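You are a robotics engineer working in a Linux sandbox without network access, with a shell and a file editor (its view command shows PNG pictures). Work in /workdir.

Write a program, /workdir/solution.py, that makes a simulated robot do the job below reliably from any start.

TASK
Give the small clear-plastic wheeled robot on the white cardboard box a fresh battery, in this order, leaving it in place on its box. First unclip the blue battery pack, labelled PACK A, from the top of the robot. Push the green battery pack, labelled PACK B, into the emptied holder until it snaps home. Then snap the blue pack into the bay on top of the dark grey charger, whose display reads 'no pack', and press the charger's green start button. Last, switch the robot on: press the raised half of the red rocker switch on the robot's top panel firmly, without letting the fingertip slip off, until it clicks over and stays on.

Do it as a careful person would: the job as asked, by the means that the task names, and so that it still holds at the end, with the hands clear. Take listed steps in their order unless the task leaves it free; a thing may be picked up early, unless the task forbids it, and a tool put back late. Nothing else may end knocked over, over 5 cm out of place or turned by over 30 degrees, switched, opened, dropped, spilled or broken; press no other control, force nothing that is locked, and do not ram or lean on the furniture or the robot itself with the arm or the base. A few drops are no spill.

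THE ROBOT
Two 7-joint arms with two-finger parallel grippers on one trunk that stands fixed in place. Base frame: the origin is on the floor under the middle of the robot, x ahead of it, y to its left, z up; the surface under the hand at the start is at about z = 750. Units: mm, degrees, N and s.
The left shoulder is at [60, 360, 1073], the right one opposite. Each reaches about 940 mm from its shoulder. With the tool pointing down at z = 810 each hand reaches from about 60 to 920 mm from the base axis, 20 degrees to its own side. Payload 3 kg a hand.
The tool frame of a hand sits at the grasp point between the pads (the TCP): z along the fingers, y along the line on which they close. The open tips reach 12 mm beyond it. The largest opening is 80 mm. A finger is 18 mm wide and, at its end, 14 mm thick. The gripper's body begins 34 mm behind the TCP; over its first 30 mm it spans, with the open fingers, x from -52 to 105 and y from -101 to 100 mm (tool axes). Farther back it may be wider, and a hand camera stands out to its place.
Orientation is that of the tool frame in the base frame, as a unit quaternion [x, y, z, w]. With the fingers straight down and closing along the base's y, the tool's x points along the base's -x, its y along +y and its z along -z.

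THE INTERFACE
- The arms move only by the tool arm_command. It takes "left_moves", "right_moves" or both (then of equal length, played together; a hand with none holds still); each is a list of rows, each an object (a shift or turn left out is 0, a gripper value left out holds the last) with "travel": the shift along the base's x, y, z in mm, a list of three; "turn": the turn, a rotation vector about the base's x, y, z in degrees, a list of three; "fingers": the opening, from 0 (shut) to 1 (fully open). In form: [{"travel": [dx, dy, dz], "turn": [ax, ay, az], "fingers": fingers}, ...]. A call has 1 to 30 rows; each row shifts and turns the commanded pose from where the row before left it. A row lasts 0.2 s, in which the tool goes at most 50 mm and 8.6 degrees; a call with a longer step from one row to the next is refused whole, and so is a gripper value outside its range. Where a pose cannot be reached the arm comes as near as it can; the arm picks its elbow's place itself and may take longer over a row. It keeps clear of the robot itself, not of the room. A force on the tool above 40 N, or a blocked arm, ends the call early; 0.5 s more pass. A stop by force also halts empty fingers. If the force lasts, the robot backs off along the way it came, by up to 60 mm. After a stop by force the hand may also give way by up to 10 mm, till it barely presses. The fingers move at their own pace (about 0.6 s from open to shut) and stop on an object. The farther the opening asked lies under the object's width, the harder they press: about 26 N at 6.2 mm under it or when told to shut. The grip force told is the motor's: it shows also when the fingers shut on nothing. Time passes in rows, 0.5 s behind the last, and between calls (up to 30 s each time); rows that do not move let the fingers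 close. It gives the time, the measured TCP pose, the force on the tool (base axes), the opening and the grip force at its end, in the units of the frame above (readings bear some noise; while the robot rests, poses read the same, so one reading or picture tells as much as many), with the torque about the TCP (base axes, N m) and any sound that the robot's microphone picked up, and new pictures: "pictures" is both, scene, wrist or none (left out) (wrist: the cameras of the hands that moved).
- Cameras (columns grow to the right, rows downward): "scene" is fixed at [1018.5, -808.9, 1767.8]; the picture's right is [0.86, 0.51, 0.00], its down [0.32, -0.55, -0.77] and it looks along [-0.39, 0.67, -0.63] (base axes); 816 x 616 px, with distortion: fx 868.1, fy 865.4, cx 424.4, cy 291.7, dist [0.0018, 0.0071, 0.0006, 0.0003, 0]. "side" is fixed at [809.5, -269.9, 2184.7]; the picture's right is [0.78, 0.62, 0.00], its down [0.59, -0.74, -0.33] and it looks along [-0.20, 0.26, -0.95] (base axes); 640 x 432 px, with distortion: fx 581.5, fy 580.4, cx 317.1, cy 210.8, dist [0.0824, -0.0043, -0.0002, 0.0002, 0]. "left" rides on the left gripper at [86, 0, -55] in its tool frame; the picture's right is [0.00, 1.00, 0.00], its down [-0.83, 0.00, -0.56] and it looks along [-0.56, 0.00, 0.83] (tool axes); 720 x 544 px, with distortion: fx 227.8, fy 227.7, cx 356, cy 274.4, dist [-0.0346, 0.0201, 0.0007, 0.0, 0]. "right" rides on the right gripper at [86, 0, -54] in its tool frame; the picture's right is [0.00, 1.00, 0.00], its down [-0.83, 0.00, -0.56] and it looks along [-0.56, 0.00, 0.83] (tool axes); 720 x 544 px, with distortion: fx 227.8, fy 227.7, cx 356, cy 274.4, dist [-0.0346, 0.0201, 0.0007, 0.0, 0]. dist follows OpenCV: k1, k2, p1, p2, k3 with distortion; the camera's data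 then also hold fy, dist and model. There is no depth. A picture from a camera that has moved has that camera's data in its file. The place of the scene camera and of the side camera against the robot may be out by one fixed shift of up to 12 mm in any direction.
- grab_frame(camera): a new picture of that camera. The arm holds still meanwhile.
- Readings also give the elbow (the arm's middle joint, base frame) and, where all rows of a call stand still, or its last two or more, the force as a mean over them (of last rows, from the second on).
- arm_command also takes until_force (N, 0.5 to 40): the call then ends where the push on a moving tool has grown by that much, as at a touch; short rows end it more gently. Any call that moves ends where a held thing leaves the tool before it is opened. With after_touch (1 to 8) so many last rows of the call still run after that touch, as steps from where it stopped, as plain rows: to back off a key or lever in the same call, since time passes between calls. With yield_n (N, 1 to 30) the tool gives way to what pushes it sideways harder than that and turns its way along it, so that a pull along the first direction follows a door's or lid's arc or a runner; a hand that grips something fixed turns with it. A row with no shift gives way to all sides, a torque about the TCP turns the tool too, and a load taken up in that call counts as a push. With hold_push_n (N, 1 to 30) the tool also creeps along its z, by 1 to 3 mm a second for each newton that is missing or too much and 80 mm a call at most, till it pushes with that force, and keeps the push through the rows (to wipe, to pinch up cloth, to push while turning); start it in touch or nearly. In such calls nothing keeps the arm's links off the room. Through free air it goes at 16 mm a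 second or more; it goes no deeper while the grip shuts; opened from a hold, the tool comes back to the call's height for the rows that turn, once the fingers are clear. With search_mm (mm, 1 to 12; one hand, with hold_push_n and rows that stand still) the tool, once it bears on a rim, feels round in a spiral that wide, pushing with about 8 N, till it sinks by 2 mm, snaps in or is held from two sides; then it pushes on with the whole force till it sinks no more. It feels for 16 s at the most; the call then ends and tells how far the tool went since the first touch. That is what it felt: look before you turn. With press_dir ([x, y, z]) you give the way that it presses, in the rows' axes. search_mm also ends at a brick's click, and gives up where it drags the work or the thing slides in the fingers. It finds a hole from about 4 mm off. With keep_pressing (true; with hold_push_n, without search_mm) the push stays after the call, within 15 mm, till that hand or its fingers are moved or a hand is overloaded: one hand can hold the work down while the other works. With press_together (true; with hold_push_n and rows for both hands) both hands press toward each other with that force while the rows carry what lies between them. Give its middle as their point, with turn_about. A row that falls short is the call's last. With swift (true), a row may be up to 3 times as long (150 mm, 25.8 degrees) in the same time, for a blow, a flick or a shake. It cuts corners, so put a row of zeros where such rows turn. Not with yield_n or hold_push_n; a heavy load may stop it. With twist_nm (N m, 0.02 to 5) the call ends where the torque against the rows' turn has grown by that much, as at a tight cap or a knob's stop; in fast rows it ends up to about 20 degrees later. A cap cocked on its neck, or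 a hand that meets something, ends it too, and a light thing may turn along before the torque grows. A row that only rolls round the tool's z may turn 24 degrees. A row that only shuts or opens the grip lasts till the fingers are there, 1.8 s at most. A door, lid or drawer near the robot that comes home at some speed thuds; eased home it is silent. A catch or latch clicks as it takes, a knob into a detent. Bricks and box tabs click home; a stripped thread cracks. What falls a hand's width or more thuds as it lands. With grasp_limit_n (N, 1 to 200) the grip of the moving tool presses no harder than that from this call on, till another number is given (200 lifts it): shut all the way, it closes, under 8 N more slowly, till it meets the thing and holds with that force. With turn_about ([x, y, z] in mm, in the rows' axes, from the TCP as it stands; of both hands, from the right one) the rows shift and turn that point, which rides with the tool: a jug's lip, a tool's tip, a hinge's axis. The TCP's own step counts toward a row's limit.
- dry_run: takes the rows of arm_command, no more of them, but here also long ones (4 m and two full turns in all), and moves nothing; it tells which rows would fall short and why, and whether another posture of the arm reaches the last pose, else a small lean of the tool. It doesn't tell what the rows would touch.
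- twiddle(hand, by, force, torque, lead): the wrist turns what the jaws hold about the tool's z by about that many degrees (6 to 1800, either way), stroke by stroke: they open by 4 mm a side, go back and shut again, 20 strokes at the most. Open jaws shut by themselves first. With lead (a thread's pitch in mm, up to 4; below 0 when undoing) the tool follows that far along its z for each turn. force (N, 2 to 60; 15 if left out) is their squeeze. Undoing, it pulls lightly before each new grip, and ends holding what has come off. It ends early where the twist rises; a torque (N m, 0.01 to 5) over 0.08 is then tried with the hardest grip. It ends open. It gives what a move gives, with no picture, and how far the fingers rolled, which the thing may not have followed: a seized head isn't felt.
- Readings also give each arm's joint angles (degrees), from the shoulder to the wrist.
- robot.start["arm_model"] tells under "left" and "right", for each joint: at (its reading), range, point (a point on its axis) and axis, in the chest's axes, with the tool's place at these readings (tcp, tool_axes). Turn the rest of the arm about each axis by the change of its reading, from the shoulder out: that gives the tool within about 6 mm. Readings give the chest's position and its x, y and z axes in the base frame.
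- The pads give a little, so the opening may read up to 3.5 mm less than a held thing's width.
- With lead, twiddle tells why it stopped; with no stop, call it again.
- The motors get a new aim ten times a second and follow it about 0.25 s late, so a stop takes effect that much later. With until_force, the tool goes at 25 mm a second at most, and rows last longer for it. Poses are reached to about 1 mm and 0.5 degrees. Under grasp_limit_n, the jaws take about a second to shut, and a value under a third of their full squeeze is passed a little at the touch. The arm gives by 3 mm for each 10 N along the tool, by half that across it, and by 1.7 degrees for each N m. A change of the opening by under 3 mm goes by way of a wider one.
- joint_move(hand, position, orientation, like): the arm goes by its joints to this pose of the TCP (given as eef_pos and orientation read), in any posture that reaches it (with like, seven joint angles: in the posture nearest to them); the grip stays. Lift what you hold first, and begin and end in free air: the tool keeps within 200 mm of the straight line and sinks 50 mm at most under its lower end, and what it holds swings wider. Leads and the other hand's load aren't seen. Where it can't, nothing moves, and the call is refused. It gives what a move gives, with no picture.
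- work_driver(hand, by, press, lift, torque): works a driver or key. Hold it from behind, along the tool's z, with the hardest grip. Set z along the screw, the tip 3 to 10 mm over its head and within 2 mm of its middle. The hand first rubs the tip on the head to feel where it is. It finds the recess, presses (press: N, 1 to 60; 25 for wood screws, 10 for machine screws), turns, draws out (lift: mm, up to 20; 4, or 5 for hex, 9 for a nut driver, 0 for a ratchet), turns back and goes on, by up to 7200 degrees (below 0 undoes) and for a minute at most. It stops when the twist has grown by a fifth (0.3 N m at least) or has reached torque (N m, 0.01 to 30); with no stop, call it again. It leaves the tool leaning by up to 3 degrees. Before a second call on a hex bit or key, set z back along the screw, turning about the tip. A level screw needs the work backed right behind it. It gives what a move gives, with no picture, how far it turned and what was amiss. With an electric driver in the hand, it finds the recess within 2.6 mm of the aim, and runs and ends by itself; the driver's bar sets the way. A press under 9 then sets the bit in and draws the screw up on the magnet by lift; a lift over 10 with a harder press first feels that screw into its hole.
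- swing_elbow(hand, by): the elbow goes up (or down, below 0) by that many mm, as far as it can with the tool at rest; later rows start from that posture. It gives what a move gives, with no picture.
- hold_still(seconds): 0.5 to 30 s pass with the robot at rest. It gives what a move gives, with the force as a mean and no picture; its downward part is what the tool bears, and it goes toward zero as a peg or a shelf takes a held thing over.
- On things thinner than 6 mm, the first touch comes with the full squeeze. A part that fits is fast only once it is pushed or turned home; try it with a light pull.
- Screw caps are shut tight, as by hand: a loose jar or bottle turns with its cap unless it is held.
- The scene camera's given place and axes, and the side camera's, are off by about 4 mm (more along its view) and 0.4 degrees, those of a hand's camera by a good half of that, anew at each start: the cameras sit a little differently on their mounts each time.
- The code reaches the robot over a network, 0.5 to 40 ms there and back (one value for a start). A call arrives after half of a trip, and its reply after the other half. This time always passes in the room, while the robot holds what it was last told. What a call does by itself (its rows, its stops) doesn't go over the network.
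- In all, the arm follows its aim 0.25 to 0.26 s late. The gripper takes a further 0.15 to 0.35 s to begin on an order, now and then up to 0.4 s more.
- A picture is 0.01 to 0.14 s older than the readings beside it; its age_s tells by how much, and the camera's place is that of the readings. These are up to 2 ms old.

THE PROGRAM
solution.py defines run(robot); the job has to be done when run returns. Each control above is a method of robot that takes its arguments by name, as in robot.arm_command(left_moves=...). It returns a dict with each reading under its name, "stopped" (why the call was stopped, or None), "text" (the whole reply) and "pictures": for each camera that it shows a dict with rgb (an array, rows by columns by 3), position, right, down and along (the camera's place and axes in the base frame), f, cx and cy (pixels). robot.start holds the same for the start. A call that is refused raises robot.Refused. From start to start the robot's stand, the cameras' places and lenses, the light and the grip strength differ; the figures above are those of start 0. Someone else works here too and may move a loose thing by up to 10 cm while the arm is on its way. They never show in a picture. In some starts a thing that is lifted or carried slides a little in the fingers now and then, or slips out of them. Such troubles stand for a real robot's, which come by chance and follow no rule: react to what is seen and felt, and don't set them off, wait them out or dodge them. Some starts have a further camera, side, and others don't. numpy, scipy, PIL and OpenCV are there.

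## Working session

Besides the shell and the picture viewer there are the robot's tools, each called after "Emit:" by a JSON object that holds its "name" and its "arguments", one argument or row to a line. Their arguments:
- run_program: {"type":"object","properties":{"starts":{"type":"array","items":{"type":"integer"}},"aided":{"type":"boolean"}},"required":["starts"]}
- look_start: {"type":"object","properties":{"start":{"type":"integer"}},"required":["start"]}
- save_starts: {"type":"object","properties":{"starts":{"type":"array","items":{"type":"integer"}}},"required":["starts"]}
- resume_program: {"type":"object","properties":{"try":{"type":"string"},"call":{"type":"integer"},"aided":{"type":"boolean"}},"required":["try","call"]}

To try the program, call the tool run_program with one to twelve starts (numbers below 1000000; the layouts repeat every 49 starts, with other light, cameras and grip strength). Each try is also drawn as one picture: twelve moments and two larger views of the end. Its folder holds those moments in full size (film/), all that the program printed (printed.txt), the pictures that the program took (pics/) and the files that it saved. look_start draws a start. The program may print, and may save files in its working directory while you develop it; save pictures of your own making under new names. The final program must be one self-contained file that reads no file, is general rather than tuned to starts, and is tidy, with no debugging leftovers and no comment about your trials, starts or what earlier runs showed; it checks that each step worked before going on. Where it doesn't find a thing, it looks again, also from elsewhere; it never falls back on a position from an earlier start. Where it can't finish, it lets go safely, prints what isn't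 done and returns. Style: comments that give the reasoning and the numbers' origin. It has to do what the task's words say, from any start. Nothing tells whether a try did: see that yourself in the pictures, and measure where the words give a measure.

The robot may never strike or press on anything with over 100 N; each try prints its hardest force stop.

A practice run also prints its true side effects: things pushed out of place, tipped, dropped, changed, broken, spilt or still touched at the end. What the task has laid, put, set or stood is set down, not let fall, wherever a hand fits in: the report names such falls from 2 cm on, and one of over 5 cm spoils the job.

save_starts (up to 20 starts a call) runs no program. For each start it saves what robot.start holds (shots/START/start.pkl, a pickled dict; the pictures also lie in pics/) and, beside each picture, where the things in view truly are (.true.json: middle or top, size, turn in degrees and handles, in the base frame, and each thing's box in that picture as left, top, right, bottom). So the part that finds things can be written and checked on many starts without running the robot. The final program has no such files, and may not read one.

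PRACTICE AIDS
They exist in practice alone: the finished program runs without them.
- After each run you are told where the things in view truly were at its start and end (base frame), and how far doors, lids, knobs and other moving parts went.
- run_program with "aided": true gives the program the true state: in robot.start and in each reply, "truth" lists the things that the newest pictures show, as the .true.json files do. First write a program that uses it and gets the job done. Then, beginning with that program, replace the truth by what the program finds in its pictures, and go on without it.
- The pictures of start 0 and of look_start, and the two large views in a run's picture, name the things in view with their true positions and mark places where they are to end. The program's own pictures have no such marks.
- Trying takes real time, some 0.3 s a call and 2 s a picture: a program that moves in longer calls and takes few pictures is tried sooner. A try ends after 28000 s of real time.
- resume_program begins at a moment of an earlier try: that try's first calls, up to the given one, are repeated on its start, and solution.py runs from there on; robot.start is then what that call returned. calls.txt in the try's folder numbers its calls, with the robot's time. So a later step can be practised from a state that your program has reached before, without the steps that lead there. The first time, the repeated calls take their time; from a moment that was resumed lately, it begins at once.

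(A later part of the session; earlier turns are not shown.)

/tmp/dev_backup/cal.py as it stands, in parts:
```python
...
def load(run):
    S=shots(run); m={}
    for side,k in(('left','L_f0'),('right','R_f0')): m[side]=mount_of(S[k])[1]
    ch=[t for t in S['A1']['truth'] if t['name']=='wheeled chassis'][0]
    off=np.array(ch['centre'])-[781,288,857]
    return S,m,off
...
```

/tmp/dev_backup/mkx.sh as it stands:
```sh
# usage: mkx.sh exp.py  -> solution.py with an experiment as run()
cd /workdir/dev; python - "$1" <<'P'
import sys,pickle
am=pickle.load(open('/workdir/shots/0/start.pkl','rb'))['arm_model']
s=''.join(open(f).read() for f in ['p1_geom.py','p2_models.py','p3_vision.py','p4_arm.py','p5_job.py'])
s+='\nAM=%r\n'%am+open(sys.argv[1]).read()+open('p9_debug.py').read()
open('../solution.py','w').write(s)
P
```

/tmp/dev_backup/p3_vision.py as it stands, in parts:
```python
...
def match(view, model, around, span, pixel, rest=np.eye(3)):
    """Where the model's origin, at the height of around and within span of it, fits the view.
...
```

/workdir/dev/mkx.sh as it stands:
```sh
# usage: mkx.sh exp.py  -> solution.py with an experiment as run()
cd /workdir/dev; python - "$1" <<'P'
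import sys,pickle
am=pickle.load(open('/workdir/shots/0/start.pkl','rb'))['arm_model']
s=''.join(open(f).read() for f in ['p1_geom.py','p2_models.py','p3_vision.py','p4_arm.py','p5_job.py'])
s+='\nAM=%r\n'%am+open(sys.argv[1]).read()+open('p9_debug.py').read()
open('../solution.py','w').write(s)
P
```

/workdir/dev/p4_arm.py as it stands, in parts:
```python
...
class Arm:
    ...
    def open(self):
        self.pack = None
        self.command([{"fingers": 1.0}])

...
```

Emit:
{"name": "run_program", "arguments": {
  "starts": [40,46,47,48,3141,27182,86420,135790,314159,424243,653218,876543]
}}

```text
start 40: the program ran to its end; ended at 235 s after 163 calls; force stops 0; side effects: none; picture: runs/057_start40/film.png
truly, at the start (base frame, mm): wheeled chassis middle [831.0, 338.0, 857.0], turned -90.0 degrees; pack charger middle [613.0, -150.0, 774.0], turned -90.0 degrees; charger start button middle [583.0, -189.0, 785.0], slid to -0.0 (shut 0.0, open 2.0); chassis power switch middle [808.0, 366.0, 924.0], turned to -12.0 degrees (shut -12.0, open 12.0); orange ball middle [575.0, 330.0, 785.0], turned -90.0 degrees; wheel brush middle [570.0, 225.0, 767.0], turned -10.0 degrees; parts dish middle [575.0, 330.0, 767.0], turned -90.0 degrees
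truly, at the end (base frame, mm): wheeled chassis middle [832.0, 337.0, 857.0], turned -90.0 degrees; pack charger middle [612.0, -150.0, 774.0], turned -90.0 degrees; charger start button middle [582.0, -189.0, 785.0], slid to -0.0 (shut 0.0, open 2.0); chassis power switch middle [809.0, 366.0, 924.0], turned to 12.0 degrees (shut -12.0, open 12.0); orange ball middle [575.0, 330.0, 785.0], turned -90.0 degrees; soldering iron middle [652.0, -480.0, 791.0], turned 0.0 degrees; blue spare wheel middle [560.0, 465.0, 758.0], turned -90.0 degrees; parts dish middle [575.0, 330.0, 767.0], turned -90.0 degrees; board on its block middle [560.0, -340.0, 757.0], turned -90.0 degrees; soldering switch middle [580.0, -648.0, 829.0], turned to -12.0 degrees (shut -12.0, open 12.0); white spare wheel middle [585.0, 540.0, 758.0], turned -90.0 degrees; roller button middle [805.0, 346.0, 922.0], slid to -0.0 (shut 0.0, open 2.0); wheel brush middle [570.0, 225.0, 767.0], turned -10.0 degrees; kick button middle [805.0, 326.0, 922.0], slid to -0.0 (shut 0.0, open 2.0); pack charger plug middle [740.0, -310.0, 835.0], turned -90.0 degrees; motor lead middle [541.0, -243.0, 751.0], turned -65.0 degrees
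truly, parts that move: charger start button slides from 0 (shut) to 2 (open) mm: -0 at the start, -0 to 2 on the way, -0 at the end; chassis power switch turns from -12 (shut) to 12 (open) degrees: -12 at the start, -12 to 12 on the way, 12 at the end; soldering switch turns from -12 (shut) to 12 (open) degrees: -12 at the start, -12 to -12 on the way, -12 at the end; heat dial turns from 0 (shut) to 270 (open) degrees: 135 at the start, 135 to 135 on the way, 135 at the end; speed dial turns from 0 (shut) to 270 (open) degrees: 0 at the start, 0 to 0 on the way, 0 at the end; kick button slides from 0 (shut) to 2 (open) mm: -0 at the start, -0 to -0 on the way, -0 at the end; roller button slides from 0 (shut) to 2 (open) mm: -0 at the start, -0 to -0 on the way, -0 at the end; zero button slides from 0 (shut) to 2 (open) mm: -0 at the start, -0 to -0 on the way, -0 at the end
Done: pack B is in the robot, pack A is charging and the robot is on.

start 46: the program ran to its end; ended at 229 s after 158 calls; force stops 0; side effects: none; picture: runs/057_start46/film.png
truly, at the start (base frame, mm): wheeled chassis middle [831.0, 288.0, 857.0], turned -90.0 degrees; pack charger middle [612.0, -200.0, 774.0], turned -90.0 degrees; charger start button middle [583.0, -239.0, 785.0], slid to -0.0 (shut 0.0, open 2.0); chassis power switch middle [808.0, 316.0, 924.0], turned to -12.0 degrees (shut -12.0, open 12.0); speed dial middle [807.0, 250.0, 928.0], turned to 0.0 degrees (shut 0.0, open 270.0); kick button middle [804.0, 276.0, 922.0], slid to -0.0 (shut 0.0, open 2.0); roller button middle [804.0, 296.0, 922.0], slid to -0.0 (shut 0.0, open 2.0); zero button middle [836.0, 312.0, 922.0], slid to -0.0 (shut 0.0, open 2.0); spare battery pack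 middle [575.0, -65.0, 763.0], turned -66.0 degrees; orange ball middle [575.0, 280.0, 785.0], turned -90.0 degrees
truly, at the end (base frame, mm): wheeled chassis middle [833.0, 287.0, 857.0], turned -90.0 degrees; pack charger middle [612.0, -200.0, 774.0], turned -90.0 degrees; charger start button middle [582.0, -239.0, 785.0], slid to -0.0 (shut 0.0, open 2.0); chassis power switch middle [809.0, 316.0, 924.0], turned to 12.0 degrees (shut -12.0, open 12.0); blue spare wheel middle [560.0, 415.0, 758.0], turned -90.0 degrees; board on its block middle [560.0, -390.0, 757.0], turned -90.0 degrees; orange ball middle [575.0, 280.0, 785.0], turned -90.0 degrees; soldering iron middle [651.0, -530.0, 791.0], turned 0.0 degrees; white spare wheel middle [585.0, 490.0, 758.0], turned -90.0 degrees; motor lead middle [541.0, -293.0, 751.0], turned -65.0 degrees; parts dish middle [575.0, 280.0, 767.0], turned -90.0 degrees; pack charger plug middle [740.0, -360.0, 835.0], turned -90.0 degrees; roller button middle [806.0, 296.0, 922.0], slid to -0.0 (shut 0.0, open 2.0); battery pack middle [636.0, -200.0, 800.0], turned -90.0 degrees; wooden gear middle [759.0, 331.0, 838.0], turned to 0.0 degrees (shut 0.0, open 360.0); soldering switch middle [580.0, -698.0, 829.0], turned to -12.0 degrees (shut -12.0, open 12.0)
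truly, parts that move: charger start button slides from 0 (shut) to 2 (open) mm: -0 at the start, -0 to 2 on the way, -0 at the end; chassis power switch turns from -12 (shut) to 12 (open) degrees: -12 at the start, -12 to 12 on the way, 12 at the end; speed dial turns from 0 (shut) to 270 (open) degrees: 0 at the start, 0 to 0 on the way, 0 at the end; kick button slides from 0 (shut) to 2 (open) mm: -0 at the start, -0 to -0 on the way, -0 at the end; roller button slides from 0 (shut) to 2 (open) mm: -0 at the start, -0 to -0 on the way, -0 at the end; zero button slides from 0 (shut) to 2 (open) mm: -0 at the start, -0 to -0 on the way, -0 at the end; soldering switch turns from -12 (shut) to 12 (open) degrees: -12 at the start, -12 to -12 on the way, -12 at the end; dribbler roller turns from 0 (shut) to 360 (open) degrees: -0 at the start, -0 to -0 on the way, -0 at the end
Done: pack B is in the robot, pack A is charging and the robot is on.

start 47: the program ran to its end; ended at 223 s after 151 calls; force stops 0; side effects: none; picture: runs/057_start47/film.png
truly, at the start (base frame, mm): wheeled chassis middle [831.0, 288.0, 857.0], turned -90.0 degrees; pack charger middle [612.0, -200.0, 774.0], turned -90.0 degrees; charger start button middle [583.0, -239.0, 785.0], slid to -0.0 (shut 0.0, open 2.0); chassis power switch middle [808.0, 316.0, 924.0], turned to -12.0 degrees (shut -12.0, open 12.0)
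truly, at the end (base frame, mm): wheeled chassis middle [832.0, 288.0, 857.0], turned -90.0 degrees; pack charger middle [612.0, -200.0, 774.0], turned -90.0 degrees; charger start button middle [583.0, -239.0, 785.0], slid to -0.0 (shut 0.0, open 2.0); chassis power switch middle [809.0, 316.0, 924.0], turned to 12.0 degrees (shut -12.0, open 12.0); board on its block middle [560.0, -390.0, 757.0], turned -90.0 degrees; blue spare wheel middle [560.0, 415.0, 758.0], turned -90.0 degrees; orange ball middle [575.0, 280.0, 785.0], turned -90.0 degrees; soldering iron middle [651.0, -530.0, 791.0], turned 0.0 degrees; white spare wheel middle [585.0, 490.0, 758.0], turned -90.0 degrees; motor lead middle [541.0, -293.0, 751.0], turned -65.0 degrees; pack charger plug middle [740.0, -360.0, 835.0], turned -90.0 degrees; parts dish middle [575.0, 280.0, 767.0], turned -90.0 degrees; roller button middle [805.0, 296.0, 922.0], slid to -0.0 (shut 0.0, open 2.0); soldering switch middle [580.0, -698.0, 829.0], turned to -12.0 degrees (shut -12.0, open 12.0); battery pack middle [637.0, -200.0, 800.0], turned -90.0 degrees; pack charger cord middle [678.0, -405.0, 756.0]
truly, parts that move: charger start button slides from 0 (shut) to 2 (open) mm: -0 at the start, -0 to 2 on the way, -0 at the end; chassis power switch turns from -12 (shut) to 12 (open) degrees: -12 at the start, -12 to 12 on the way, 12 at the end; soldering switch turns from -12 (shut) to 12 (open) degrees: -12 at the start, -12 to -12 on the way, -12 at the end; speed dial turns from 0 (shut) to 270 (open) degrees: 0 at the start, 0 to 0 on the way, 0 at the end; kick button slides from 0 (shut) to 2 (open) mm: -0 at the start, -0 to -0 on the way, -0 at the end; roller button slides from 0 (shut) to 2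 (open) mm: -0 at the start, -0 to -0 on the way, -0 at the end; zero button slides from 0 (shut) to 2 (open) mm: -0 at the start, -0 to -0 on the way, -0 at the end; dribbler roller turns from 0 (shut) to 360 (open) degrees: -0 at the start, -0 to -0 on the way, -0 at the end
Done: pack B is in the robot, pack A is charging and the robot is on.

start 48: the program ran to its end; ended at 223 s after 147 calls; force stops 0; side effects: none; picture: runs/057_start48/film.png
truly, at the start (base frame, mm): wheeled chassis middle [831.0, 288.0, 857.0], turned -90.0 degrees; pack charger middle [612.0, -200.0, 774.0], turned -90.0 degrees; charger start button middle [583.0, -239.0, 785.0], slid to -0.0 (shut 0.0, open 2.0); chassis power switch middle [808.0, 316.0, 924.0], turned to -12.0 degrees (shut -12.0, open 12.0); speed dial middle [807.0, 250.0, 928.0], turned to 0.0 degrees (shut 0.0, open 270.0); kick button middle [804.0, 276.0, 922.0], slid to -0.0 (shut 0.0, open 2.0); roller button middle [804.0, 296.0, 922.0], slid to -0.0 (shut 0.0, open 2.0); zero button middle [836.0, 312.0, 922.0], slid to -0.0 (shut 0.0, open 2.0)
truly, at the end (base frame, mm): wheeled chassis middle [832.0, 288.0, 857.0], turned -90.0 degrees; pack charger middle [612.0, -200.0, 774.0], turned -90.0 degrees; charger start button middle [582.0, -239.0, 785.0], slid to -0.0 (shut 0.0, open 2.0); chassis power switch middle [808.0, 316.0, 924.0], turned to 12.0 degrees (shut -12.0, open 12.0); blue spare wheel middle [560.0, 415.0, 758.0], turned -90.0 degrees; board on its block middle [560.0, -390.0, 757.0], turned -90.0 degrees; orange ball middle [575.0, 280.0, 785.0], turned -90.0 degrees; soldering iron middle [651.0, -530.0, 791.0], turned 0.0 degrees; white spare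 wheel middle [585.0, 490.0, 758.0], turned -90.0 degrees; motor lead middle [541.0, -293.0, 751.0], turned -65.0 degrees; parts dish middle [575.0, 280.0, 767.0], turned -90.0 degrees; pack charger plug middle [740.0, -360.0, 835.0], turned -90.0 degrees; roller button middle [805.0, 296.0, 922.0], slid to -0.0 (shut 0.0, open 2.0); wooden gear middle [758.0, 331.0, 837.0], turned to 0.0 degrees (shut 0.0, open 360.0); battery pack middle [636.0, -200.0, 800.0], turned -90.0 degrees; soldering switch middle [580.0, -698.0, 829.0], turned to -12.0 degrees (shut -12.0, open 12.0)
truly, parts that move: charger start button slides from 0 (shut) to 2 (open) mm: -0 at the start, -0 to 2 on the way, -0 at the end; chassis power switch turns from -12 (shut) to 12 (open) degrees: -12 at the start, -12 to 12 on the way, 12 at the end; speed dial turns from 0 (shut) to 270 (open) degrees: 0 at the start, 0 to 0 on the way, 0 at the end; kick button slides from 0 (shut) to 2 (open) mm: -0 at the start, -0 to -0 on the way, -0 at the end; roller button slides from 0 (shut) to 2 (open) mm: -0 at the start, -0 to -0 on the way, -0 at the end; zero button slides from 0 (shut) to 2 (open) mm: -0 at the start, -0 to -0 on the way, -0 at the end; soldering switch turns from -12 (shut) to 12 (open) degrees: -12 at the start, -12 to -12 on the way, -12 at the end; dribbler roller turns from 0 (shut) to 360 (open) degrees: -0 at the start, -0 to -0 on the way, -0 at the end
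Done: pack B is in the robot, pack A is charging and the robot is on.

start 3141: the program ran to its end; ended at 232 s after 153 calls; force stops 0; side effects: none; picture: runs/057_start3141/film.png
truly, at the start (base frame, mm): wheeled chassis middle [781.0, 288.0, 857.0], turned -90.0 degrees; pack charger middle [562.0, -200.0, 774.0], turned -90.0 degrees; charger start button middle [533.0, -239.0, 785.0], slid to -0.0 (shut 0.0, open 2.0); chassis power switch middle [758.0, 316.0, 924.0], turned to -12.0 degrees (shut -12.0, open 12.0); roller button middle [754.0, 296.0, 922.0], slid to -0.0 (shut 0.0, open 2.0); kick button middle [754.0, 276.0, 922.0], slid to -0.0 (shut 0.0, open 2.0); speed dial middle [757.0, 250.0, 928.0], turned to 0.0 degrees (shut 0.0, open 270.0); zero button middle [786.0, 312.0, 922.0], slid to -0.0 (shut 0.0, open 2.0); battery pack middle [824.0, 282.0, 930.0], turned -90.0 degrees; wooden gear middle [708.0, 331.0, 837.0], turned to 0.0 degrees (shut 0.0, open 360.0); dribbler roller middle [710.0, 279.0, 828.0], turned to -0.0 degrees (shut 0.0, open 360.0); spoked wheel middle [730.0, 361.0, 806.0], turned to 0.0 degrees (shut 0.0, open 360.0); orange ball middle [525.0, 280.0, 785.0], turned -90.0 degrees; kicker plate middle [724.0, 280.0, 802.0], slid to -0.0 (shut 0.0, open 12.0); blue spare wheel middle [510.0, 415.0, 758.0], turned -90.0 degrees; pack charger plug middle [690.0, -360.0, 835.0], turned -90.0 degrees
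truly, at the end (base frame, mm): wheeled chassis middle [782.0, 287.0, 857.0], turned -90.0 degrees; pack charger middle [562.0, -201.0, 774.0], turned -90.0 degrees; charger start button middle [532.0, -240.0, 785.0], slid to -0.0 (shut 0.0, open 2.0); chassis power switch middle [759.0, 316.0, 924.0], turned to 12.0 degrees (shut -12.0, open 12.0); blue spare wheel middle [510.0, 415.0, 758.0], turned -90.0 degrees; orange ball middle [525.0, 280.0, 785.0], turned -90.0 degrees; board on its block middle [510.0, -390.0, 757.0], turned -90.0 degrees; pack charger plug middle [690.0, -360.0, 835.0], turned -90.0 degrees; soldering iron middle [601.0, -530.0, 791.0], turned 0.0 degrees; white spare wheel middle [535.0, 490.0, 758.0], turned -90.0 degrees; roller button middle [755.0, 296.0, 922.0], slid to -0.0 (shut 0.0, open 2.0); kick button middle [755.0, 276.0, 922.0], slid to -0.0 (shut 0.0, open 2.0); motor lead middle [491.0, -293.0, 751.0], turned -65.0 degrees; parts dish middle [525.0, 280.0, 767.0], turned -90.0 degrees; wooden gear middle [709.0, 331.0, 837.0], turned to -0.0 degrees (shut 0.0, open 360.0); speed dial middle [758.0, 250.0, 928.0], turned to 0.0 degrees (shut 0.0, open 270.0)
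truly, parts that move: charger start button slides from 0 (shut) to 2 (open) mm: -0 at the start, -0 to 2 on the way, -0 at the end; chassis power switch turns from -12 (shut) to 12 (open) degrees: -12 at the start, -12 to 12 on the way, 12 at the end; roller button slides from 0 (shut) to 2 (open) mm: -0 at the start, -0 to -0 on the way, -0 at the end; kick button slides from 0 (shut) to 2 (open) mm: -0 at the start, -0 to -0 on the way, -0 at the end; speed dial turns from 0 (shut) to 270 (open) degrees: 0 at the start, 0 to 0 on the way, 0 at the end; zero button slides from 0 (shut) to 2 (open) mm: -0 at the start, -0 to -0 on the way, -0 at the end; wooden gear turns from 0 (shut) to 360 (open) degrees: 0 at the start, 0 to 0 on the way, -0 at the end; dribbler roller turns from 0 (shut) to 360 (open) degrees: -0 at the start, -0 to -0 on the way, 0 at the end
Done: pack B is in the robot, pack A is charging and the robot is on.

start 27182: the program ran to its end; ended at 234 s after 159 calls; force stops 0; side effects: none; picture: runs/057_start27182/film.png
truly, at the start (base frame, mm): wheeled chassis middle [831.0, 288.0, 857.0], turned -90.0 degrees; pack charger middle [612.0, -200.0, 774.0], turned -90.0 degrees; charger start button middle [583.0, -239.0, 785.0], slid to -0.0 (shut 0.0, open 2.0); chassis power switch middle [808.0, 316.0, 924.0], turned to -12.0 degrees (shut -12.0, open 12.0); speed dial middle [807.0, 250.0, 928.0], turned to 0.0 degrees (shut 0.0, open 270.0); kick button middle [804.0, 276.0, 922.0], slid to -0.0 (shut 0.0, open 2.0); roller button middle [804.0, 296.0, 922.0], slid to -0.0 (shut 0.0, open 2.0); zero button middle [836.0, 312.0, 922.0], slid to -0.0 (shut 0.0, open 2.0); battery pack middle [874.0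, 282.0, 930.0], turned -90.0 degrees; orange ball middle [575.0, 280.0, 785.0], turned -90.0 degrees; wooden gear middle [758.0, 331.0, 837.0], turned to 0.0 degrees (shut 0.0, open 360.0); dribbler roller middle [760.0, 279.0, 828.0], turned to -0.0 degrees (shut 0.0, open 360.0); parts dish middle [575.0, 280.0, 767.0], turned -90.0 degrees; wheel brush middle [570.0, 175.0, 767.0], turned -10.0 degrees
truly, at the end (base frame, mm): wheeled chassis middle [831.0, 289.0, 857.0], turned -90.0 degrees; pack charger middle [612.0, -200.0, 774.0], turned -90.0 degrees; charger start button middle [583.0, -239.0, 785.0], slid to -0.0 (shut 0.0, open 2.0); chassis power switch middle [807.0, 317.0, 924.0], turned to 12.0 degrees (shut -12.0, open 12.0); blue spare wheel middle [560.0, 415.0, 758.0], turned -90.0 degrees; board on its block middle [560.0, -390.0, 757.0], turned -90.0 degrees; orange ball middle [575.0, 280.0, 785.0], turned -90.0 degrees; soldering iron middle [651.0, -530.0, 791.0], turned 0.0 degrees; white spare wheel middle [585.0, 490.0, 758.0], turned -90.0 degrees; motor lead middle [541.0, -293.0, 751.0], turned -65.0 degrees; parts dish middle [575.0, 280.0, 767.0], turned -90.0 degrees; pack charger plug middle [740.0, -360.0, 835.0], turned -90.0 degrees; roller button middle [804.0, 297.0, 922.0], slid to -0.0 (shut 0.0, open 2.0); wooden gear middle [757.0, 332.0, 837.0], turned to 0.0 degrees (shut 0.0, open 360.0); soldering switch middle [580.0, -698.0, 829.0], turned to -12.0 degrees (shut -12.0, open 12.0); kick button middle [804.0, 277.0, 922.0], slid to -0.0 (shut 0.0, open 2.0)
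truly, parts that move: charger start button slides from 0 (shut) to 2 (open) mm: -0 at the start, -0 to 2 on the way, -0 at the end; chassis power switch turns from -12 (shut) to 12 (open) degrees: -12 at the start, -12 to 12 on the way, 12 at the end; speed dial turns from 0 (shut) to 270 (open) degrees: 0 at the start, 0 to 0 on the way, 0 at the end; kick button slides from 0 (shut) to 2 (open) mm: -0 at the start, -0 to -0 on the way, -0 at the end; roller button slides from 0 (shut) to 2 (open) mm: -0 at the start, -0 to -0 on the way, -0 at the end; zero button slides from 0 (shut) to 2 (open) mm: -0 at the start, -0 to -0 on the way, -0 at the end; wooden gear turns from 0 (shut) to 360 (open) degrees: 0 at the start, 0 to 0 on the way, 0 at the end; dribbler roller turns from 0 (shut) to 360 (open) degrees: -0 at the start, -0 to -0 on the way, -0 at the end
Done: pack B is in the robot, pack A is charging and the robot is on.

start 86420: the program ran to its end; ended at 248 s after 166 calls; force stops 0; side effects: none; picture: runs/057_start86420/film.png
truly, at the start (base frame, mm): wheeled chassis middle [831.0, 288.0, 857.0], turned -90.0 degrees; pack charger middle [612.0, -200.0, 774.0], turned -90.0 degrees; charger start button middle [583.0, -239.0, 785.0], slid to -0.0 (shut 0.0, open 2.0); chassis power switch middle [808.0, 316.0, 924.0], turned to -12.0 degrees (shut -12.0, open 12.0); pack charger plug middle [740.0, -360.0, 835.0], turned -90.0 degrees; orange ball middle [575.0, 280.0, 785.0], turned -90.0 degrees; roller button middle [804.0, 296.0, 922.0], slid to -0.0 (shut 0.0, open 2.0); kick button middle [804.0, 276.0, 922.0], slid to -0.0 (shut 0.0, open 2.0); speed dial middle [807.0, 250.0, 928.0], turned to 0.0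 degrees (shut 0.0, open 270.0); wood offcut middle [681.0, -103.0, 751.0], turned -90.0 degrees
truly, at the end (base frame, mm): wheeled chassis middle [832.0, 287.0, 857.0], turned -90.0 degrees; pack charger middle [612.0, -200.0, 774.0], turned -90.0 degrees; charger start button middle [583.0, -239.0, 785.0], slid to -0.0 (shut 0.0, open 2.0); chassis power switch middle [808.0, 315.0, 924.0], turned to 12.0 degrees (shut -12.0, open 12.0); blue spare wheel middle [560.0, 415.0, 758.0], turned -90.0 degrees; board on its block middle [560.0, -390.0, 757.0], turned -90.0 degrees; orange ball middle [575.0, 280.0, 785.0], turned -90.0 degrees; soldering iron middle [651.0, -530.0, 791.0], turned 0.0 degrees; white spare wheel middle [585.0, 490.0, 758.0], turned -90.0 degrees; motor lead middle [541.0, -293.0, 751.0], turned -65.0 degrees; parts dish middle [575.0, 280.0, 767.0], turned -90.0 degrees; pack charger plug middle [740.0, -360.0, 835.0], turned -90.0 degrees; roller button middle [805.0, 295.0, 922.0], slid to -0.0 (shut 0.0, open 2.0); soldering switch middle [580.0, -698.0, 829.0], turned to -12.0 degrees (shut -12.0, open 12.0); wooden gear middle [758.0, 330.0, 837.0], turned to 0.0 degrees (shut 0.0, open 360.0); battery pack middle [637.0, -200.0, 800.0], turned -90.0 degrees
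truly, parts that move: charger start button slides from 0 (shut) to 2 (open) mm: -0 at the start, -0 to 2 on the way, -0 at the end; chassis power switch turns from -12 (shut) to 12 (open) degrees: -12 at the start, -12 to 12 on the way, 12 at the end; roller button slides from 0 (shut) to 2 (open) mm: -0 at the start, -0 to -0 on the way, -0 at the end; kick button slides from 0 (shut) to 2 (open) mm: -0 at the start, -0 to -0 on the way, -0 at the end; speed dial turns from 0 (shut) to 270 (open) degrees: 0 at the start, 0 to 0 on the way, 0 at the end; soldering switch turns from -12 (shut) to 12 (open) degrees: -12 at the start, -12 to -12 on the way, -12 at the end; zero button slides from 0 (shut) to 2 (open) mm: -0 at the start, -0 to -0 on the way, -0 at the end; dribbler roller turns from 0 (shut) to 360 (open) degrees: -0 at the start, -0 to -0 on the way, -0 at the end
Done: pack B is in the robot, pack A is charging and the robot is on.

start 135790: the program ran to its end; ended at 138 s after 102 calls; force stops 0; side effects: none; picture: runs/057_start135790/film.png
truly, at the start (base frame, mm): wheeled chassis middle [881.0, 238.0, 857.0], turned -90.0 degrees; pack charger middle [662.0, -250.0, 774.0], turned -90.0 degrees; charger start button middle [633.0, -289.0, 785.0], slid to -0.0 (shut 0.0, open 2.0); chassis power switch middle [858.0, 266.0, 924.0], turned to -12.0 degrees (shut -12.0, open 12.0)
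truly, at the end (base frame, mm): wheeled chassis middle [899.0, 238.0, 857.0], turned -90.0 degrees; pack charger middle [662.0, -250.0, 774.0], turned -90.0 degrees; charger start button middle [633.0, -289.0, 785.0], slid to -0.0 (shut 0.0, open 2.0); chassis power switch middle [876.0, 266.0, 924.0], turned to -12.0 degrees (shut -12.0, open 12.0); board on its block middle [610.0, -440.0, 757.0], turned -90.0 degrees; blue spare wheel middle [610.0, 365.0, 758.0], turned -90.0 degrees; motor lead middle [591.0, -343.0, 751.0], turned -65.0 degrees; white spare wheel middle [635.0, 440.0, 758.0], turned -90.0 degrees; orange ball middle [625.0, 230.0, 785.0], turned -90.0 degrees; soldering iron middle [701.0, -580.0, 791.0], turned 0.0 degrees; pack charger plug middle [790.0, -410.0, 835.0], turned -90.0 degrees; parts dish middle [625.0, 230.0, 767.0], turned -90.0 degrees
truly, parts that move: charger start button slides from 0 (shut) to 2 (open) mm: -0 at the start, -0 to -0 on the way, -0 at the end; chassis power switch turns from -12 (shut) to 12 (open) degrees: -12 at the start, -12 to -12 on the way, -12 at the end; speed dial turns from 0 (shut) to 270 (open) degrees: 0 at the start, 0 to 0 on the way, 0 at the end; kick button slides from 0 (shut) to 2 (open) mm: -0 at the start, -0 to -0 on the way, -0 at the end; roller button slides from 0 (shut) to 2 (open) mm: -0 at the start, -0 to -0 on the way, -0 at the end; zero button slides from 0 (shut) to 2 (open) mm: -0 at the start, -0 to -0 on the way, -0 at the end; wooden gear turns from 0 (shut) to 360 (open) degrees: 0 at the start, 0 to 0 on the way, 0 at the end; dribbler roller turns from 0 (shut) to 360 (open) degrees: -0 at the start, -0 to -0 on the way, -0 at the end
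Trouble: the left hand has fallen short.
Trouble: pack B is out of reach.
Trouble: pack B is out of reach.
Trouble: pack B is out of reach.
Trouble: pack B is out of reach.
Trouble: pack B is out of reach.
Not done: snapping pack B into the robot; snapping pack A into the charger; starting the charger; switching the robot on; taking the hands clear.

start 314159: the program ran to its end; ended at 234 s after 150 calls; force stops 0; side effects: none; picture: runs/057_start314159/film.png
truly, at the start (base frame, mm): wheeled chassis middle [781.0, 288.0, 857.0], turned -90.0 degrees; pack charger middle [562.0, -200.0, 774.0], turned -90.0 degrees; charger start button middle [533.0, -239.0, 785.0], slid to -0.0 (shut 0.0, open 2.0); chassis power switch middle [758.0, 316.0, 924.0], turned to -12.0 degrees (shut -12.0, open 12.0); pack charger plug middle [690.0, -360.0, 835.0], turned -90.0 degrees; wood offcut middle [631.0, -103.0, 751.0], turned -90.0 degrees
truly, at the end (base frame, mm): wheeled chassis middle [781.0, 289.0, 857.0], turned -90.0 degrees; pack charger middle [562.0, -200.0, 774.0], turned -90.0 degrees; charger start button middle [532.0, -239.0, 785.0], slid to -0.0 (shut 0.0, open 2.0); chassis power switch middle [758.0, 317.0, 924.0], turned to 12.0 degrees (shut -12.0, open 12.0); board on its block middle [510.0, -390.0, 757.0], turned -90.0 degrees; blue spare wheel middle [510.0, 415.0, 758.0], turned -90.0 degrees; orange ball middle [525.0, 280.0, 785.0], turned -90.0 degrees; soldering iron middle [601.0, -530.0, 791.0], turned 0.0 degrees; pack charger plug middle [690.0, -360.0, 835.0], turned -90.0 degrees; roller button middle [754.0, 297.0, 922.0], slid to -0.0 (shut 0.0, open 2.0); white spare wheel middle [535.0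, 490.0, 758.0], turned -90.0 degrees; kick button middle [754.0, 277.0, 922.0], slid to -0.0 (shut 0.0, open 2.0); motor lead middle [491.0, -293.0, 751.0], turned -65.0 degrees; parts dish middle [525.0, 280.0, 767.0], turned -90.0 degrees; speed dial middle [757.0, 251.0, 928.0], turned to 0.0 degrees (shut 0.0, open 270.0); zero button middle [786.0, 314.0, 922.0], slid to -0.0 (shut 0.0, open 2.0)
truly, parts that move: charger start button slides from 0 (shut) to 2 (open) mm: -0 at the start, -0 to 2 on the way, -0 at the end; chassis power switch turns from -12 (shut) to 12 (open) degrees: -12 at the start, -12 to 12 on the way, 12 at the end; soldering switch turns from -12 (shut) to 12 (open) degrees: -12 at the start, -12 to -12 on the way, -12 at the end; heat dial turns from 0 (shut) to 270 (open) degrees: 135 at the start, 135 to 135 on the way, 135 at the end; speed dial turns from 0 (shut) to 270 (open) degrees: 0 at the start, 0 to 0 on the way, 0 at the end; kick button slides from 0 (shut) to 2 (open) mm: -0 at the start, -0 to -0 on the way, -0 at the end; roller button slides from 0 (shut) to 2 (open) mm: -0 at the start, -0 to -0 on the way, -0 at the end; zero button slides from 0 (shut) to 2 (open) mm: -0 at the start, -0 to -0 on the way, -0 at the end
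Done: pack B is in the robot, pack A is charging and the robot is on.

start 424243: the program ran to its end; ended at 227 s after 141 calls; force stops 0; side effects: none; picture: runs/057_start424243/film.png
truly, at the start (base frame, mm): wheeled chassis middle [881.0, 238.0, 857.0], turned -90.0 degrees; pack charger middle [662.0, -250.0, 774.0], turned -90.0 degrees; charger start button middle [633.0, -289.0, 785.0], slid to -0.0 (shut 0.0, open 2.0); chassis power switch middle [858.0, 266.0, 924.0], turned to -12.0 degrees (shut -12.0, open 12.0)
truly, at the end (base frame, mm): wheeled chassis middle [882.0, 237.0, 857.0], turned -90.0 degrees; pack charger middle [662.0, -250.0, 774.0], turned -90.0 degrees; charger start button middle [633.0, -289.0, 785.0], slid to -0.0 (shut 0.0, open 2.0); chassis power switch middle [859.0, 266.0, 924.0], turned to 12.0 degrees (shut -12.0, open 12.0); blue spare wheel middle [610.0, 365.0, 758.0], turned -90.0 degrees; board on its block middle [610.0, -440.0, 757.0], turned -90.0 degrees; motor lead middle [591.0, -343.0, 751.0], turned -65.0 degrees; white spare wheel middle [635.0, 440.0, 758.0], turned -90.0 degrees; orange ball middle [625.0, 230.0, 785.0], turned -90.0 degrees; battery pack middle [687.0, -250.0, 800.0], turned -90.0 degrees; soldering iron middle [701.0, -580.0, 791.0], turned 0.0 degrees; pack charger plug middle [790.0, -410.0, 835.0], turned -90.0 degrees; parts dish middle [625.0, 230.0, 767.0], turned -90.0 degrees
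truly, parts that move: charger start button slides from 0 (shut) to 2 (open) mm: -0 at the start, -0 to 2 on the way, -0 at the end; chassis power switch turns from -12 (shut) to 12 (open) degrees: -12 at the start, -12 to 12 on the way, 12 at the end; speed dial turns from 0 (shut) to 270 (open) degrees: 0 at the start, 0 to 0 on the way, 0 at the end; kick button slides from 0 (shut) to 2 (open) mm: -0 at the start, -0 to -0 on the way, -0 at the end; roller button slides from 0 (shut) to 2 (open) mm: -0 at the start, -0 to -0 on the way, -0 at the end; zero button slides from 0 (shut) to 2 (open) mm: -0 at the start, -0 to -0 on the way, -0 at the end; wooden gear turns from 0 (shut) to 360 (open) degrees: 0 at the start, 0 to 0 on the way, 0 at the end; dribbler roller turns from 0 (shut) to 360 (open) degrees: -0 at the start, -0 to -0 on the way, -0 at the end
Done: pack B is in the robot, pack A is charging and the robot is on.

start 653218: the program ran to its end; ended at 250 s after 169 calls; force stops 0; side effects: none; picture: runs/057_start653218/film.png
truly, at the start (base frame, mm): wheeled chassis middle [831.0, 288.0, 857.0], turned -90.0 degrees; pack charger middle [613.0, -200.0, 774.0], turned -90.0 degrees; charger start button middle [583.0, -239.0, 785.0], slid to -0.0 (shut 0.0, open 2.0); chassis power switch middle [808.0, 316.0, 924.0], turned to -12.0 degrees (shut -12.0, open 12.0); roller button middle [804.0, 296.0, 922.0], slid to -0.0 (shut 0.0, open 2.0); kick button middle [804.0, 276.0, 922.0], slid to -0.0 (shut 0.0, open 2.0); speed dial middle [807.0, 250.0, 928.0], turned to 0.0 degrees (shut 0.0, open 270.0); pack charger plug middle [740.0, -360.0, 835.0], turned -90.0 degrees
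truly, at the end (base frame, mm): wheeled chassis middle [832.0, 289.0, 857.0], turned -90.0 degrees; pack charger middle [612.0, -200.0, 774.0], turned -90.0 degrees; charger start button middle [582.0, -239.0, 785.0], slid to -0.0 (shut 0.0, open 2.0); chassis power switch middle [809.0, 317.0, 924.0], turned to 12.0 degrees (shut -12.0, open 12.0); blue spare wheel middle [560.0, 415.0, 758.0], turned -90.0 degrees; orange ball middle [575.0, 280.0, 785.0], turned -90.0 degrees; board on its block middle [560.0, -390.0, 757.0], turned -90.0 degrees; soldering iron middle [652.0, -530.0, 791.0], turned 0.0 degrees; white spare wheel middle [585.0, 490.0, 758.0], turned -90.0 degrees; motor lead middle [541.0, -293.0, 751.0], turned -65.0 degrees; parts dish middle [575.0, 280.0, 767.0], turned -90.0 degrees; pack charger plug middle [740.0, -360.0, 835.0], turned -90.0 degrees; roller button middle [805.0, 297.0, 922.0], slid to -0.0 (shut 0.0, open 2.0); soldering switch middle [580.0, -698.0, 829.0], turned to -12.0 degrees (shut -12.0, open 12.0); kick button middle [805.0, 277.0, 922.0], slid to -0.0 (shut 0.0, open 2.0); battery pack middle [636.0, -200.0, 800.0], turned -90.0 degrees
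truly, parts that move: charger start button slides from 0 (shut) to 2 (open) mm: -0 at the start, -0 to 2 on the way, -0 at the end; chassis power switch turns from -12 (shut) to 12 (open) degrees: -12 at the start, -12 to 12 on the way, 12 at the end; roller button slides from 0 (shut) to 2 (open) mm: -0 at the start, -0 to -0 on the way, -0 at the end; kick button slides from 0 (shut) to 2 (open) mm: -0 at the start, -0 to -0 on the way, -0 at the end; speed dial turns from 0 (shut) to 270 (open) degrees: 0 at the start, 0 to 0 on the way, 0 at the end; soldering switch turns from -12 (shut) to 12 (open) degrees: -12 at the start, -12 to -12 on the way, -12 at the end; zero button slides from 0 (shut) to 2 (open) mm: -0 at the start, -0 to -0 on the way, -0 at the end; dribbler roller turns from 0 (shut) to 360 (open) degrees: -0 at the start, -0 to -0 on the way, -0 at the end
Done: pack B is in the robot, pack A is charging and the robot is on.

start 876543: the program ran to its end; ended at 224 s after 142 calls; force stops 0; side effects: none; picture: runs/057_start876543/film.png
truly, at the start (base frame, mm): wheeled chassis middle [881.0, 288.0, 857.0], turned -90.0 degrees; pack charger middle [662.0, -200.0, 774.0], turned -90.0 degrees; charger start button middle [633.0, -239.0, 785.0], slid to -0.0 (shut 0.0, open 2.0); chassis power switch middle [858.0, 316.0, 924.0], turned to -12.0 degrees (shut -12.0, open 12.0)
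truly, at the end (base frame, mm): wheeled chassis middle [882.0, 287.0, 857.0], turned -90.0 degrees; pack charger middle [662.0, -200.0, 774.0], turned -90.0 degrees; charger start button middle [632.0, -239.0, 785.0], slid to -0.0 (shut 0.0, open 2.0); chassis power switch middle [859.0, 316.0, 924.0], turned to 12.0 degrees (shut -12.0, open 12.0); blue spare wheel middle [610.0, 415.0, 758.0], turned -90.0 degrees; board on its block middle [610.0, -390.0, 757.0], turned -90.0 degrees; orange ball middle [625.0, 280.0, 785.0], turned -90.0 degrees; motor lead middle [591.0, -293.0, 751.0], turned -65.0 degrees; white spare wheel middle [635.0, 490.0, 758.0], turned -90.0 degrees; soldering iron middle [701.0, -530.0, 791.0], turned 0.0 degrees; parts dish middle [625.0, 280.0, 767.0], turned -90.0 degrees; pack charger plug middle [790.0, -360.0, 835.0], turned -90.0 degrees; soldering switch middle [630.0, -698.0, 829.0], turned to -12.0 degrees (shut -12.0, open 12.0)
truly, parts that move: charger start button slides from 0 (shut) to 2 (open) mm: -0 at the start, -0 to 2 on the way, -0 at the end; chassis power switch turns from -12 (shut) to 12 (open) degrees: -12 at the start, -12 to 12 on the way, 12 at the end; soldering switch turns from -12 (shut) to 12 (open) degrees: -12 at the start, -12 to -12 on the way, -12 at the end; speed dial turns from 0 (shut) to 270 (open) degrees: 0 at the start, 0 to 0 on the way, 0 at the end; kick button slides from 0 (shut) to 2 (open) mm: -0 at the start, -0 to -0 on the way, -0 at the end; roller button slides from 0 (shut) to 2 (open) mm: -0 at the start, -0 to -0 on the way, -0 at the end; zero button slides from 0 (shut) to 2 (open) mm: -0 at the start, -0 to -0 on the way, -0 at the end; dribbler roller turns from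 0 (shut) to 360 (open) degrees: -0 at the start, -0 to -0 on the way, -0 at the end
Done: pack B is in the robot, pack A is charging and the robot is on.
```

View /workdir/runs/057_start135790/film.png

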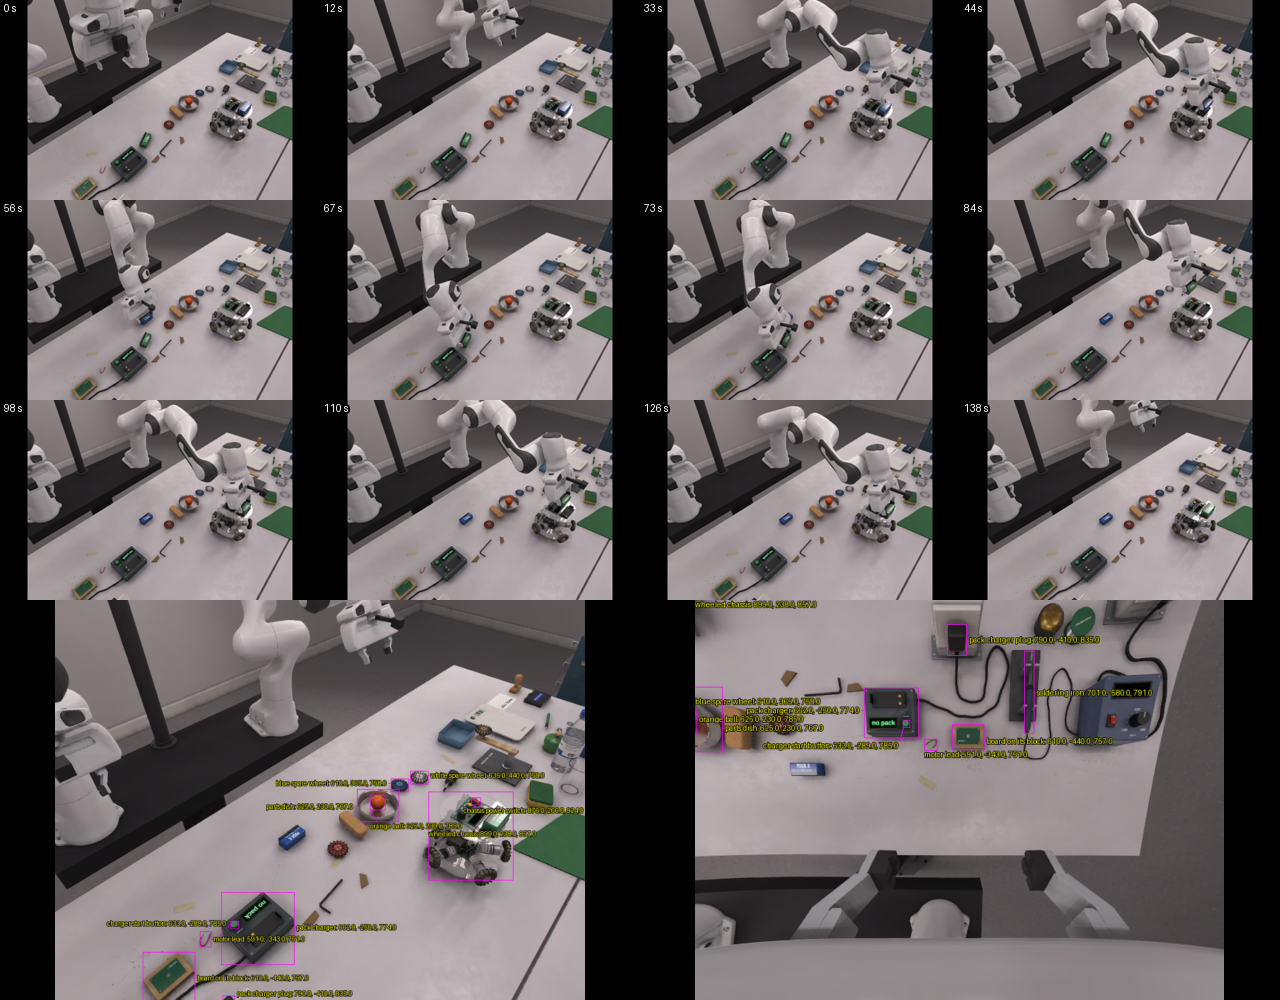

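```bash
cd /workdir && cp solution.py dev/cand_057.py; awk '{printf "%s:%s:%s ", $1, $2, substr($4,1,3)}' runs/057_start135790/calls.txt; echo; ls runs/057_start135790/pics | grep png | tr '\n' ' '; ls runs/057_start135790/film
```

```text
1:6.2:arm 2:12.1:arm 3:12.9:arm 4:27.1:arm 5:27.8:arm 6:30.6:dry 7:31.9:arm 8:32.6:arm 9:34.7:dry 10:34.8:dry 11:35.5:arm 12:38.0:arm 13:38.7:arm 14:40.3:arm 15:41.7:arm 16:44.0:arm 17:45.1:arm 18:45.9:arm 19:46.0:dry 20:46.0:dry 21:46.0:dry 22:46.0:dry 23:46.0:dry 24:46.0:dry 25:50.2:arm 26:50.9:arm 27:53.7:arm 28:54.6:arm 29:56.2:arm 30:57.1:arm 31:58.6:arm 32:58.7:dry 33:60.5:arm 34:61.3:arm 35:64.0:dry 36:64.0:dry 37:64.7:arm 38:67.2:arm 39:68.0:arm 40:68.7:arm 41:69.4:arm 42:70.2:arm 43:70.9:arm 44:71.6:arm 45:73.2:arm 46:74.8:arm 47:77.1:arm 48:78.2:arm 49:79.0:arm 50:82.8:arm 51:83.5:arm 52:87.5:arm 53:88.3:arm 54:90.1:arm 55:90.8:arm 56:91.5:arm 57:92.3:arm 58:94.6:arm 59:97.7:arm 60:98.6:arm 61:100.1:arm 62:100.8:arm 63:104.6:arm 64:105.3:arm 65:110.1:arm 66:111.6:arm 67:114.6:arm 68:115.6:arm 69:118.3:arm 70:119.0:arm 71:119.7:arm 72:120.5:arm 73:121.2:arm 74:122.3:arm 75:123.0:arm 76:126.4:arm 77:127.3:arm 78:129.0:arm 79:129.8:arm 80:130.9:arm 81:136.1:arm 82:138.1:joi 83:138.1:dry 84:138.1:dry 85:138.1:dry 86:138.2:dry 87:138.2:dry 88:138.2:dry 89:138.2:dry 90:138.2:dry 91:138.2:dry 92:138.3:dry 93:138.3:dry 94:138.3:dry 95:138.3:dry 96:138.3:dry 97:138.4:dry 98:138.4:dry 99:138.4:dry 100:138.4:dry 101:138.4:dry 102:138.5:dry 
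000_left.png 000_right.png 000_scene.png 000_side.png 005_left.png 008_left.png 011_left.png 024_left.png 033_left.png 042_left.png 061_left.png 063_left.png 066_left.png 077_left.png 080_left.png 083_left.png 098_left.png 00_0s.png
01_12s.png
02_33s.png
03_44s.png
04_56s.png
05_67s.png
06_73s.png
07_84s.png
08_98s.png
09_110s.png
10_126s.png
11_138s.png
```

```bash
cd /workdir && mkdir -p /tmp/v && python - <<'E'
import cv2, json, numpy as np
d='runs/057_start135790/pics/'
ims=[]
for n in ['008','011','061','063','066','077','080','083','098']:
    im=cv2.imread(d+n+'_left.png'); j=json.load(open(d+n+'_left.json'))
    print(n, np.round(j['position'],1), np.round(j['along'],3))
    im=im[130:450,200:520].copy(); im=cv2.resize(im,None,fx=1.3,fy=1.3); cv2.putText(im,n,(5,20),0,0.7,(0,255,255),2); ims.append(im)
cv2.imwrite('/tmp/v/a.png', np.vstack([np.hstack(ims[i:i+3]) for i in (0,3,6)]))
E
grep -v "^ *$" runs/057_start135790/calls.txt | sed -n 1,3p
```

```text
008 [ 920.2  233.5 1089.7] [-0.144  0.    -0.99 ]
011 [ 972.8  230.6 1091.7] [-0.139 -0.006 -0.99 ]
061 [670.3 -95.4 925.8] [-0.132 -0.056 -0.99 ]
063 [ 883.3  231.7 1103.2] [-0.147 -0.002 -0.989]
066 [ 939.9  230.1 1069.8] [-0.139 -0.004 -0.99 ]
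077 [ 883.4  231.1 1103. ] [-0.145 -0.003 -0.989]
080 [ 900.   231.2 1103.2] [-0.144 -0.001 -0.99 ]
083 [ 958.5  232.6 1070.9] [-0.145 -0.002 -0.99 ]
098 [ 988.1  232.9 1093. ] [-0.128 -0.004 -0.992]
1 6.2 s arm_command
2 12.1 s arm_command
3 12.9 s arm_command
```

View /tmp/v/a.png

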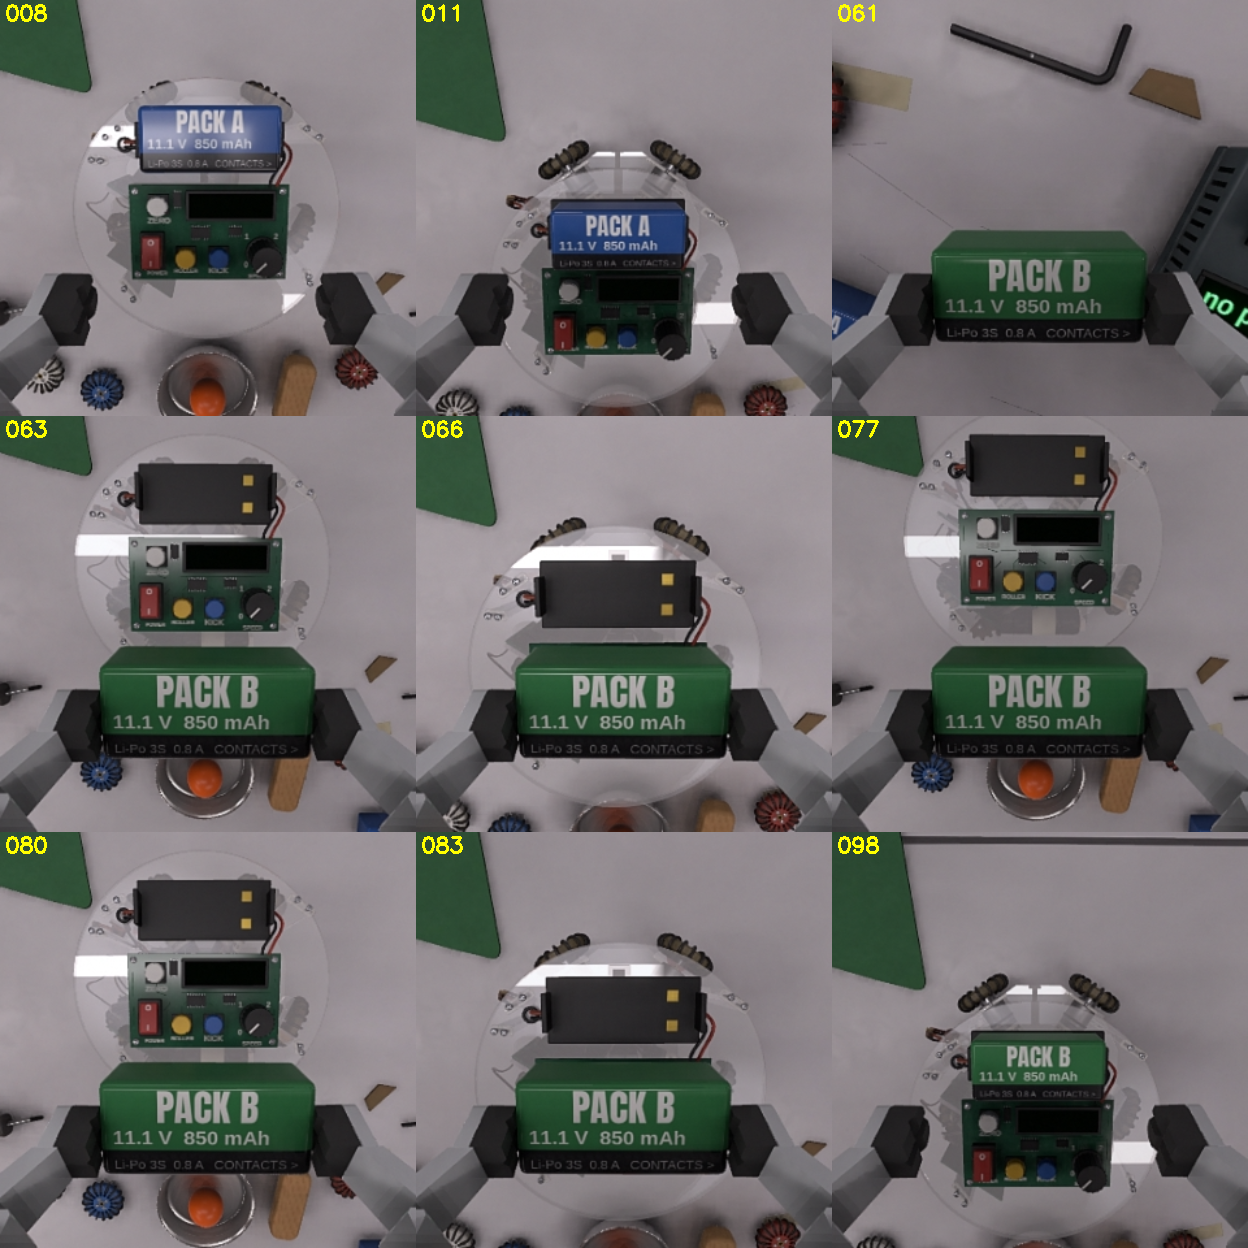

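```bash
cd /workdir && cat > dev/x8.py <<'E'
def run(robot):
    s = robot.start
    print([l for l in s['text'].splitlines() if not re.match(r'(right|chest)', l)])
    r = robot.grab_frame(camera='left')
E
sh dev/mkx.sh x8.py
```

```text
(no output)
```

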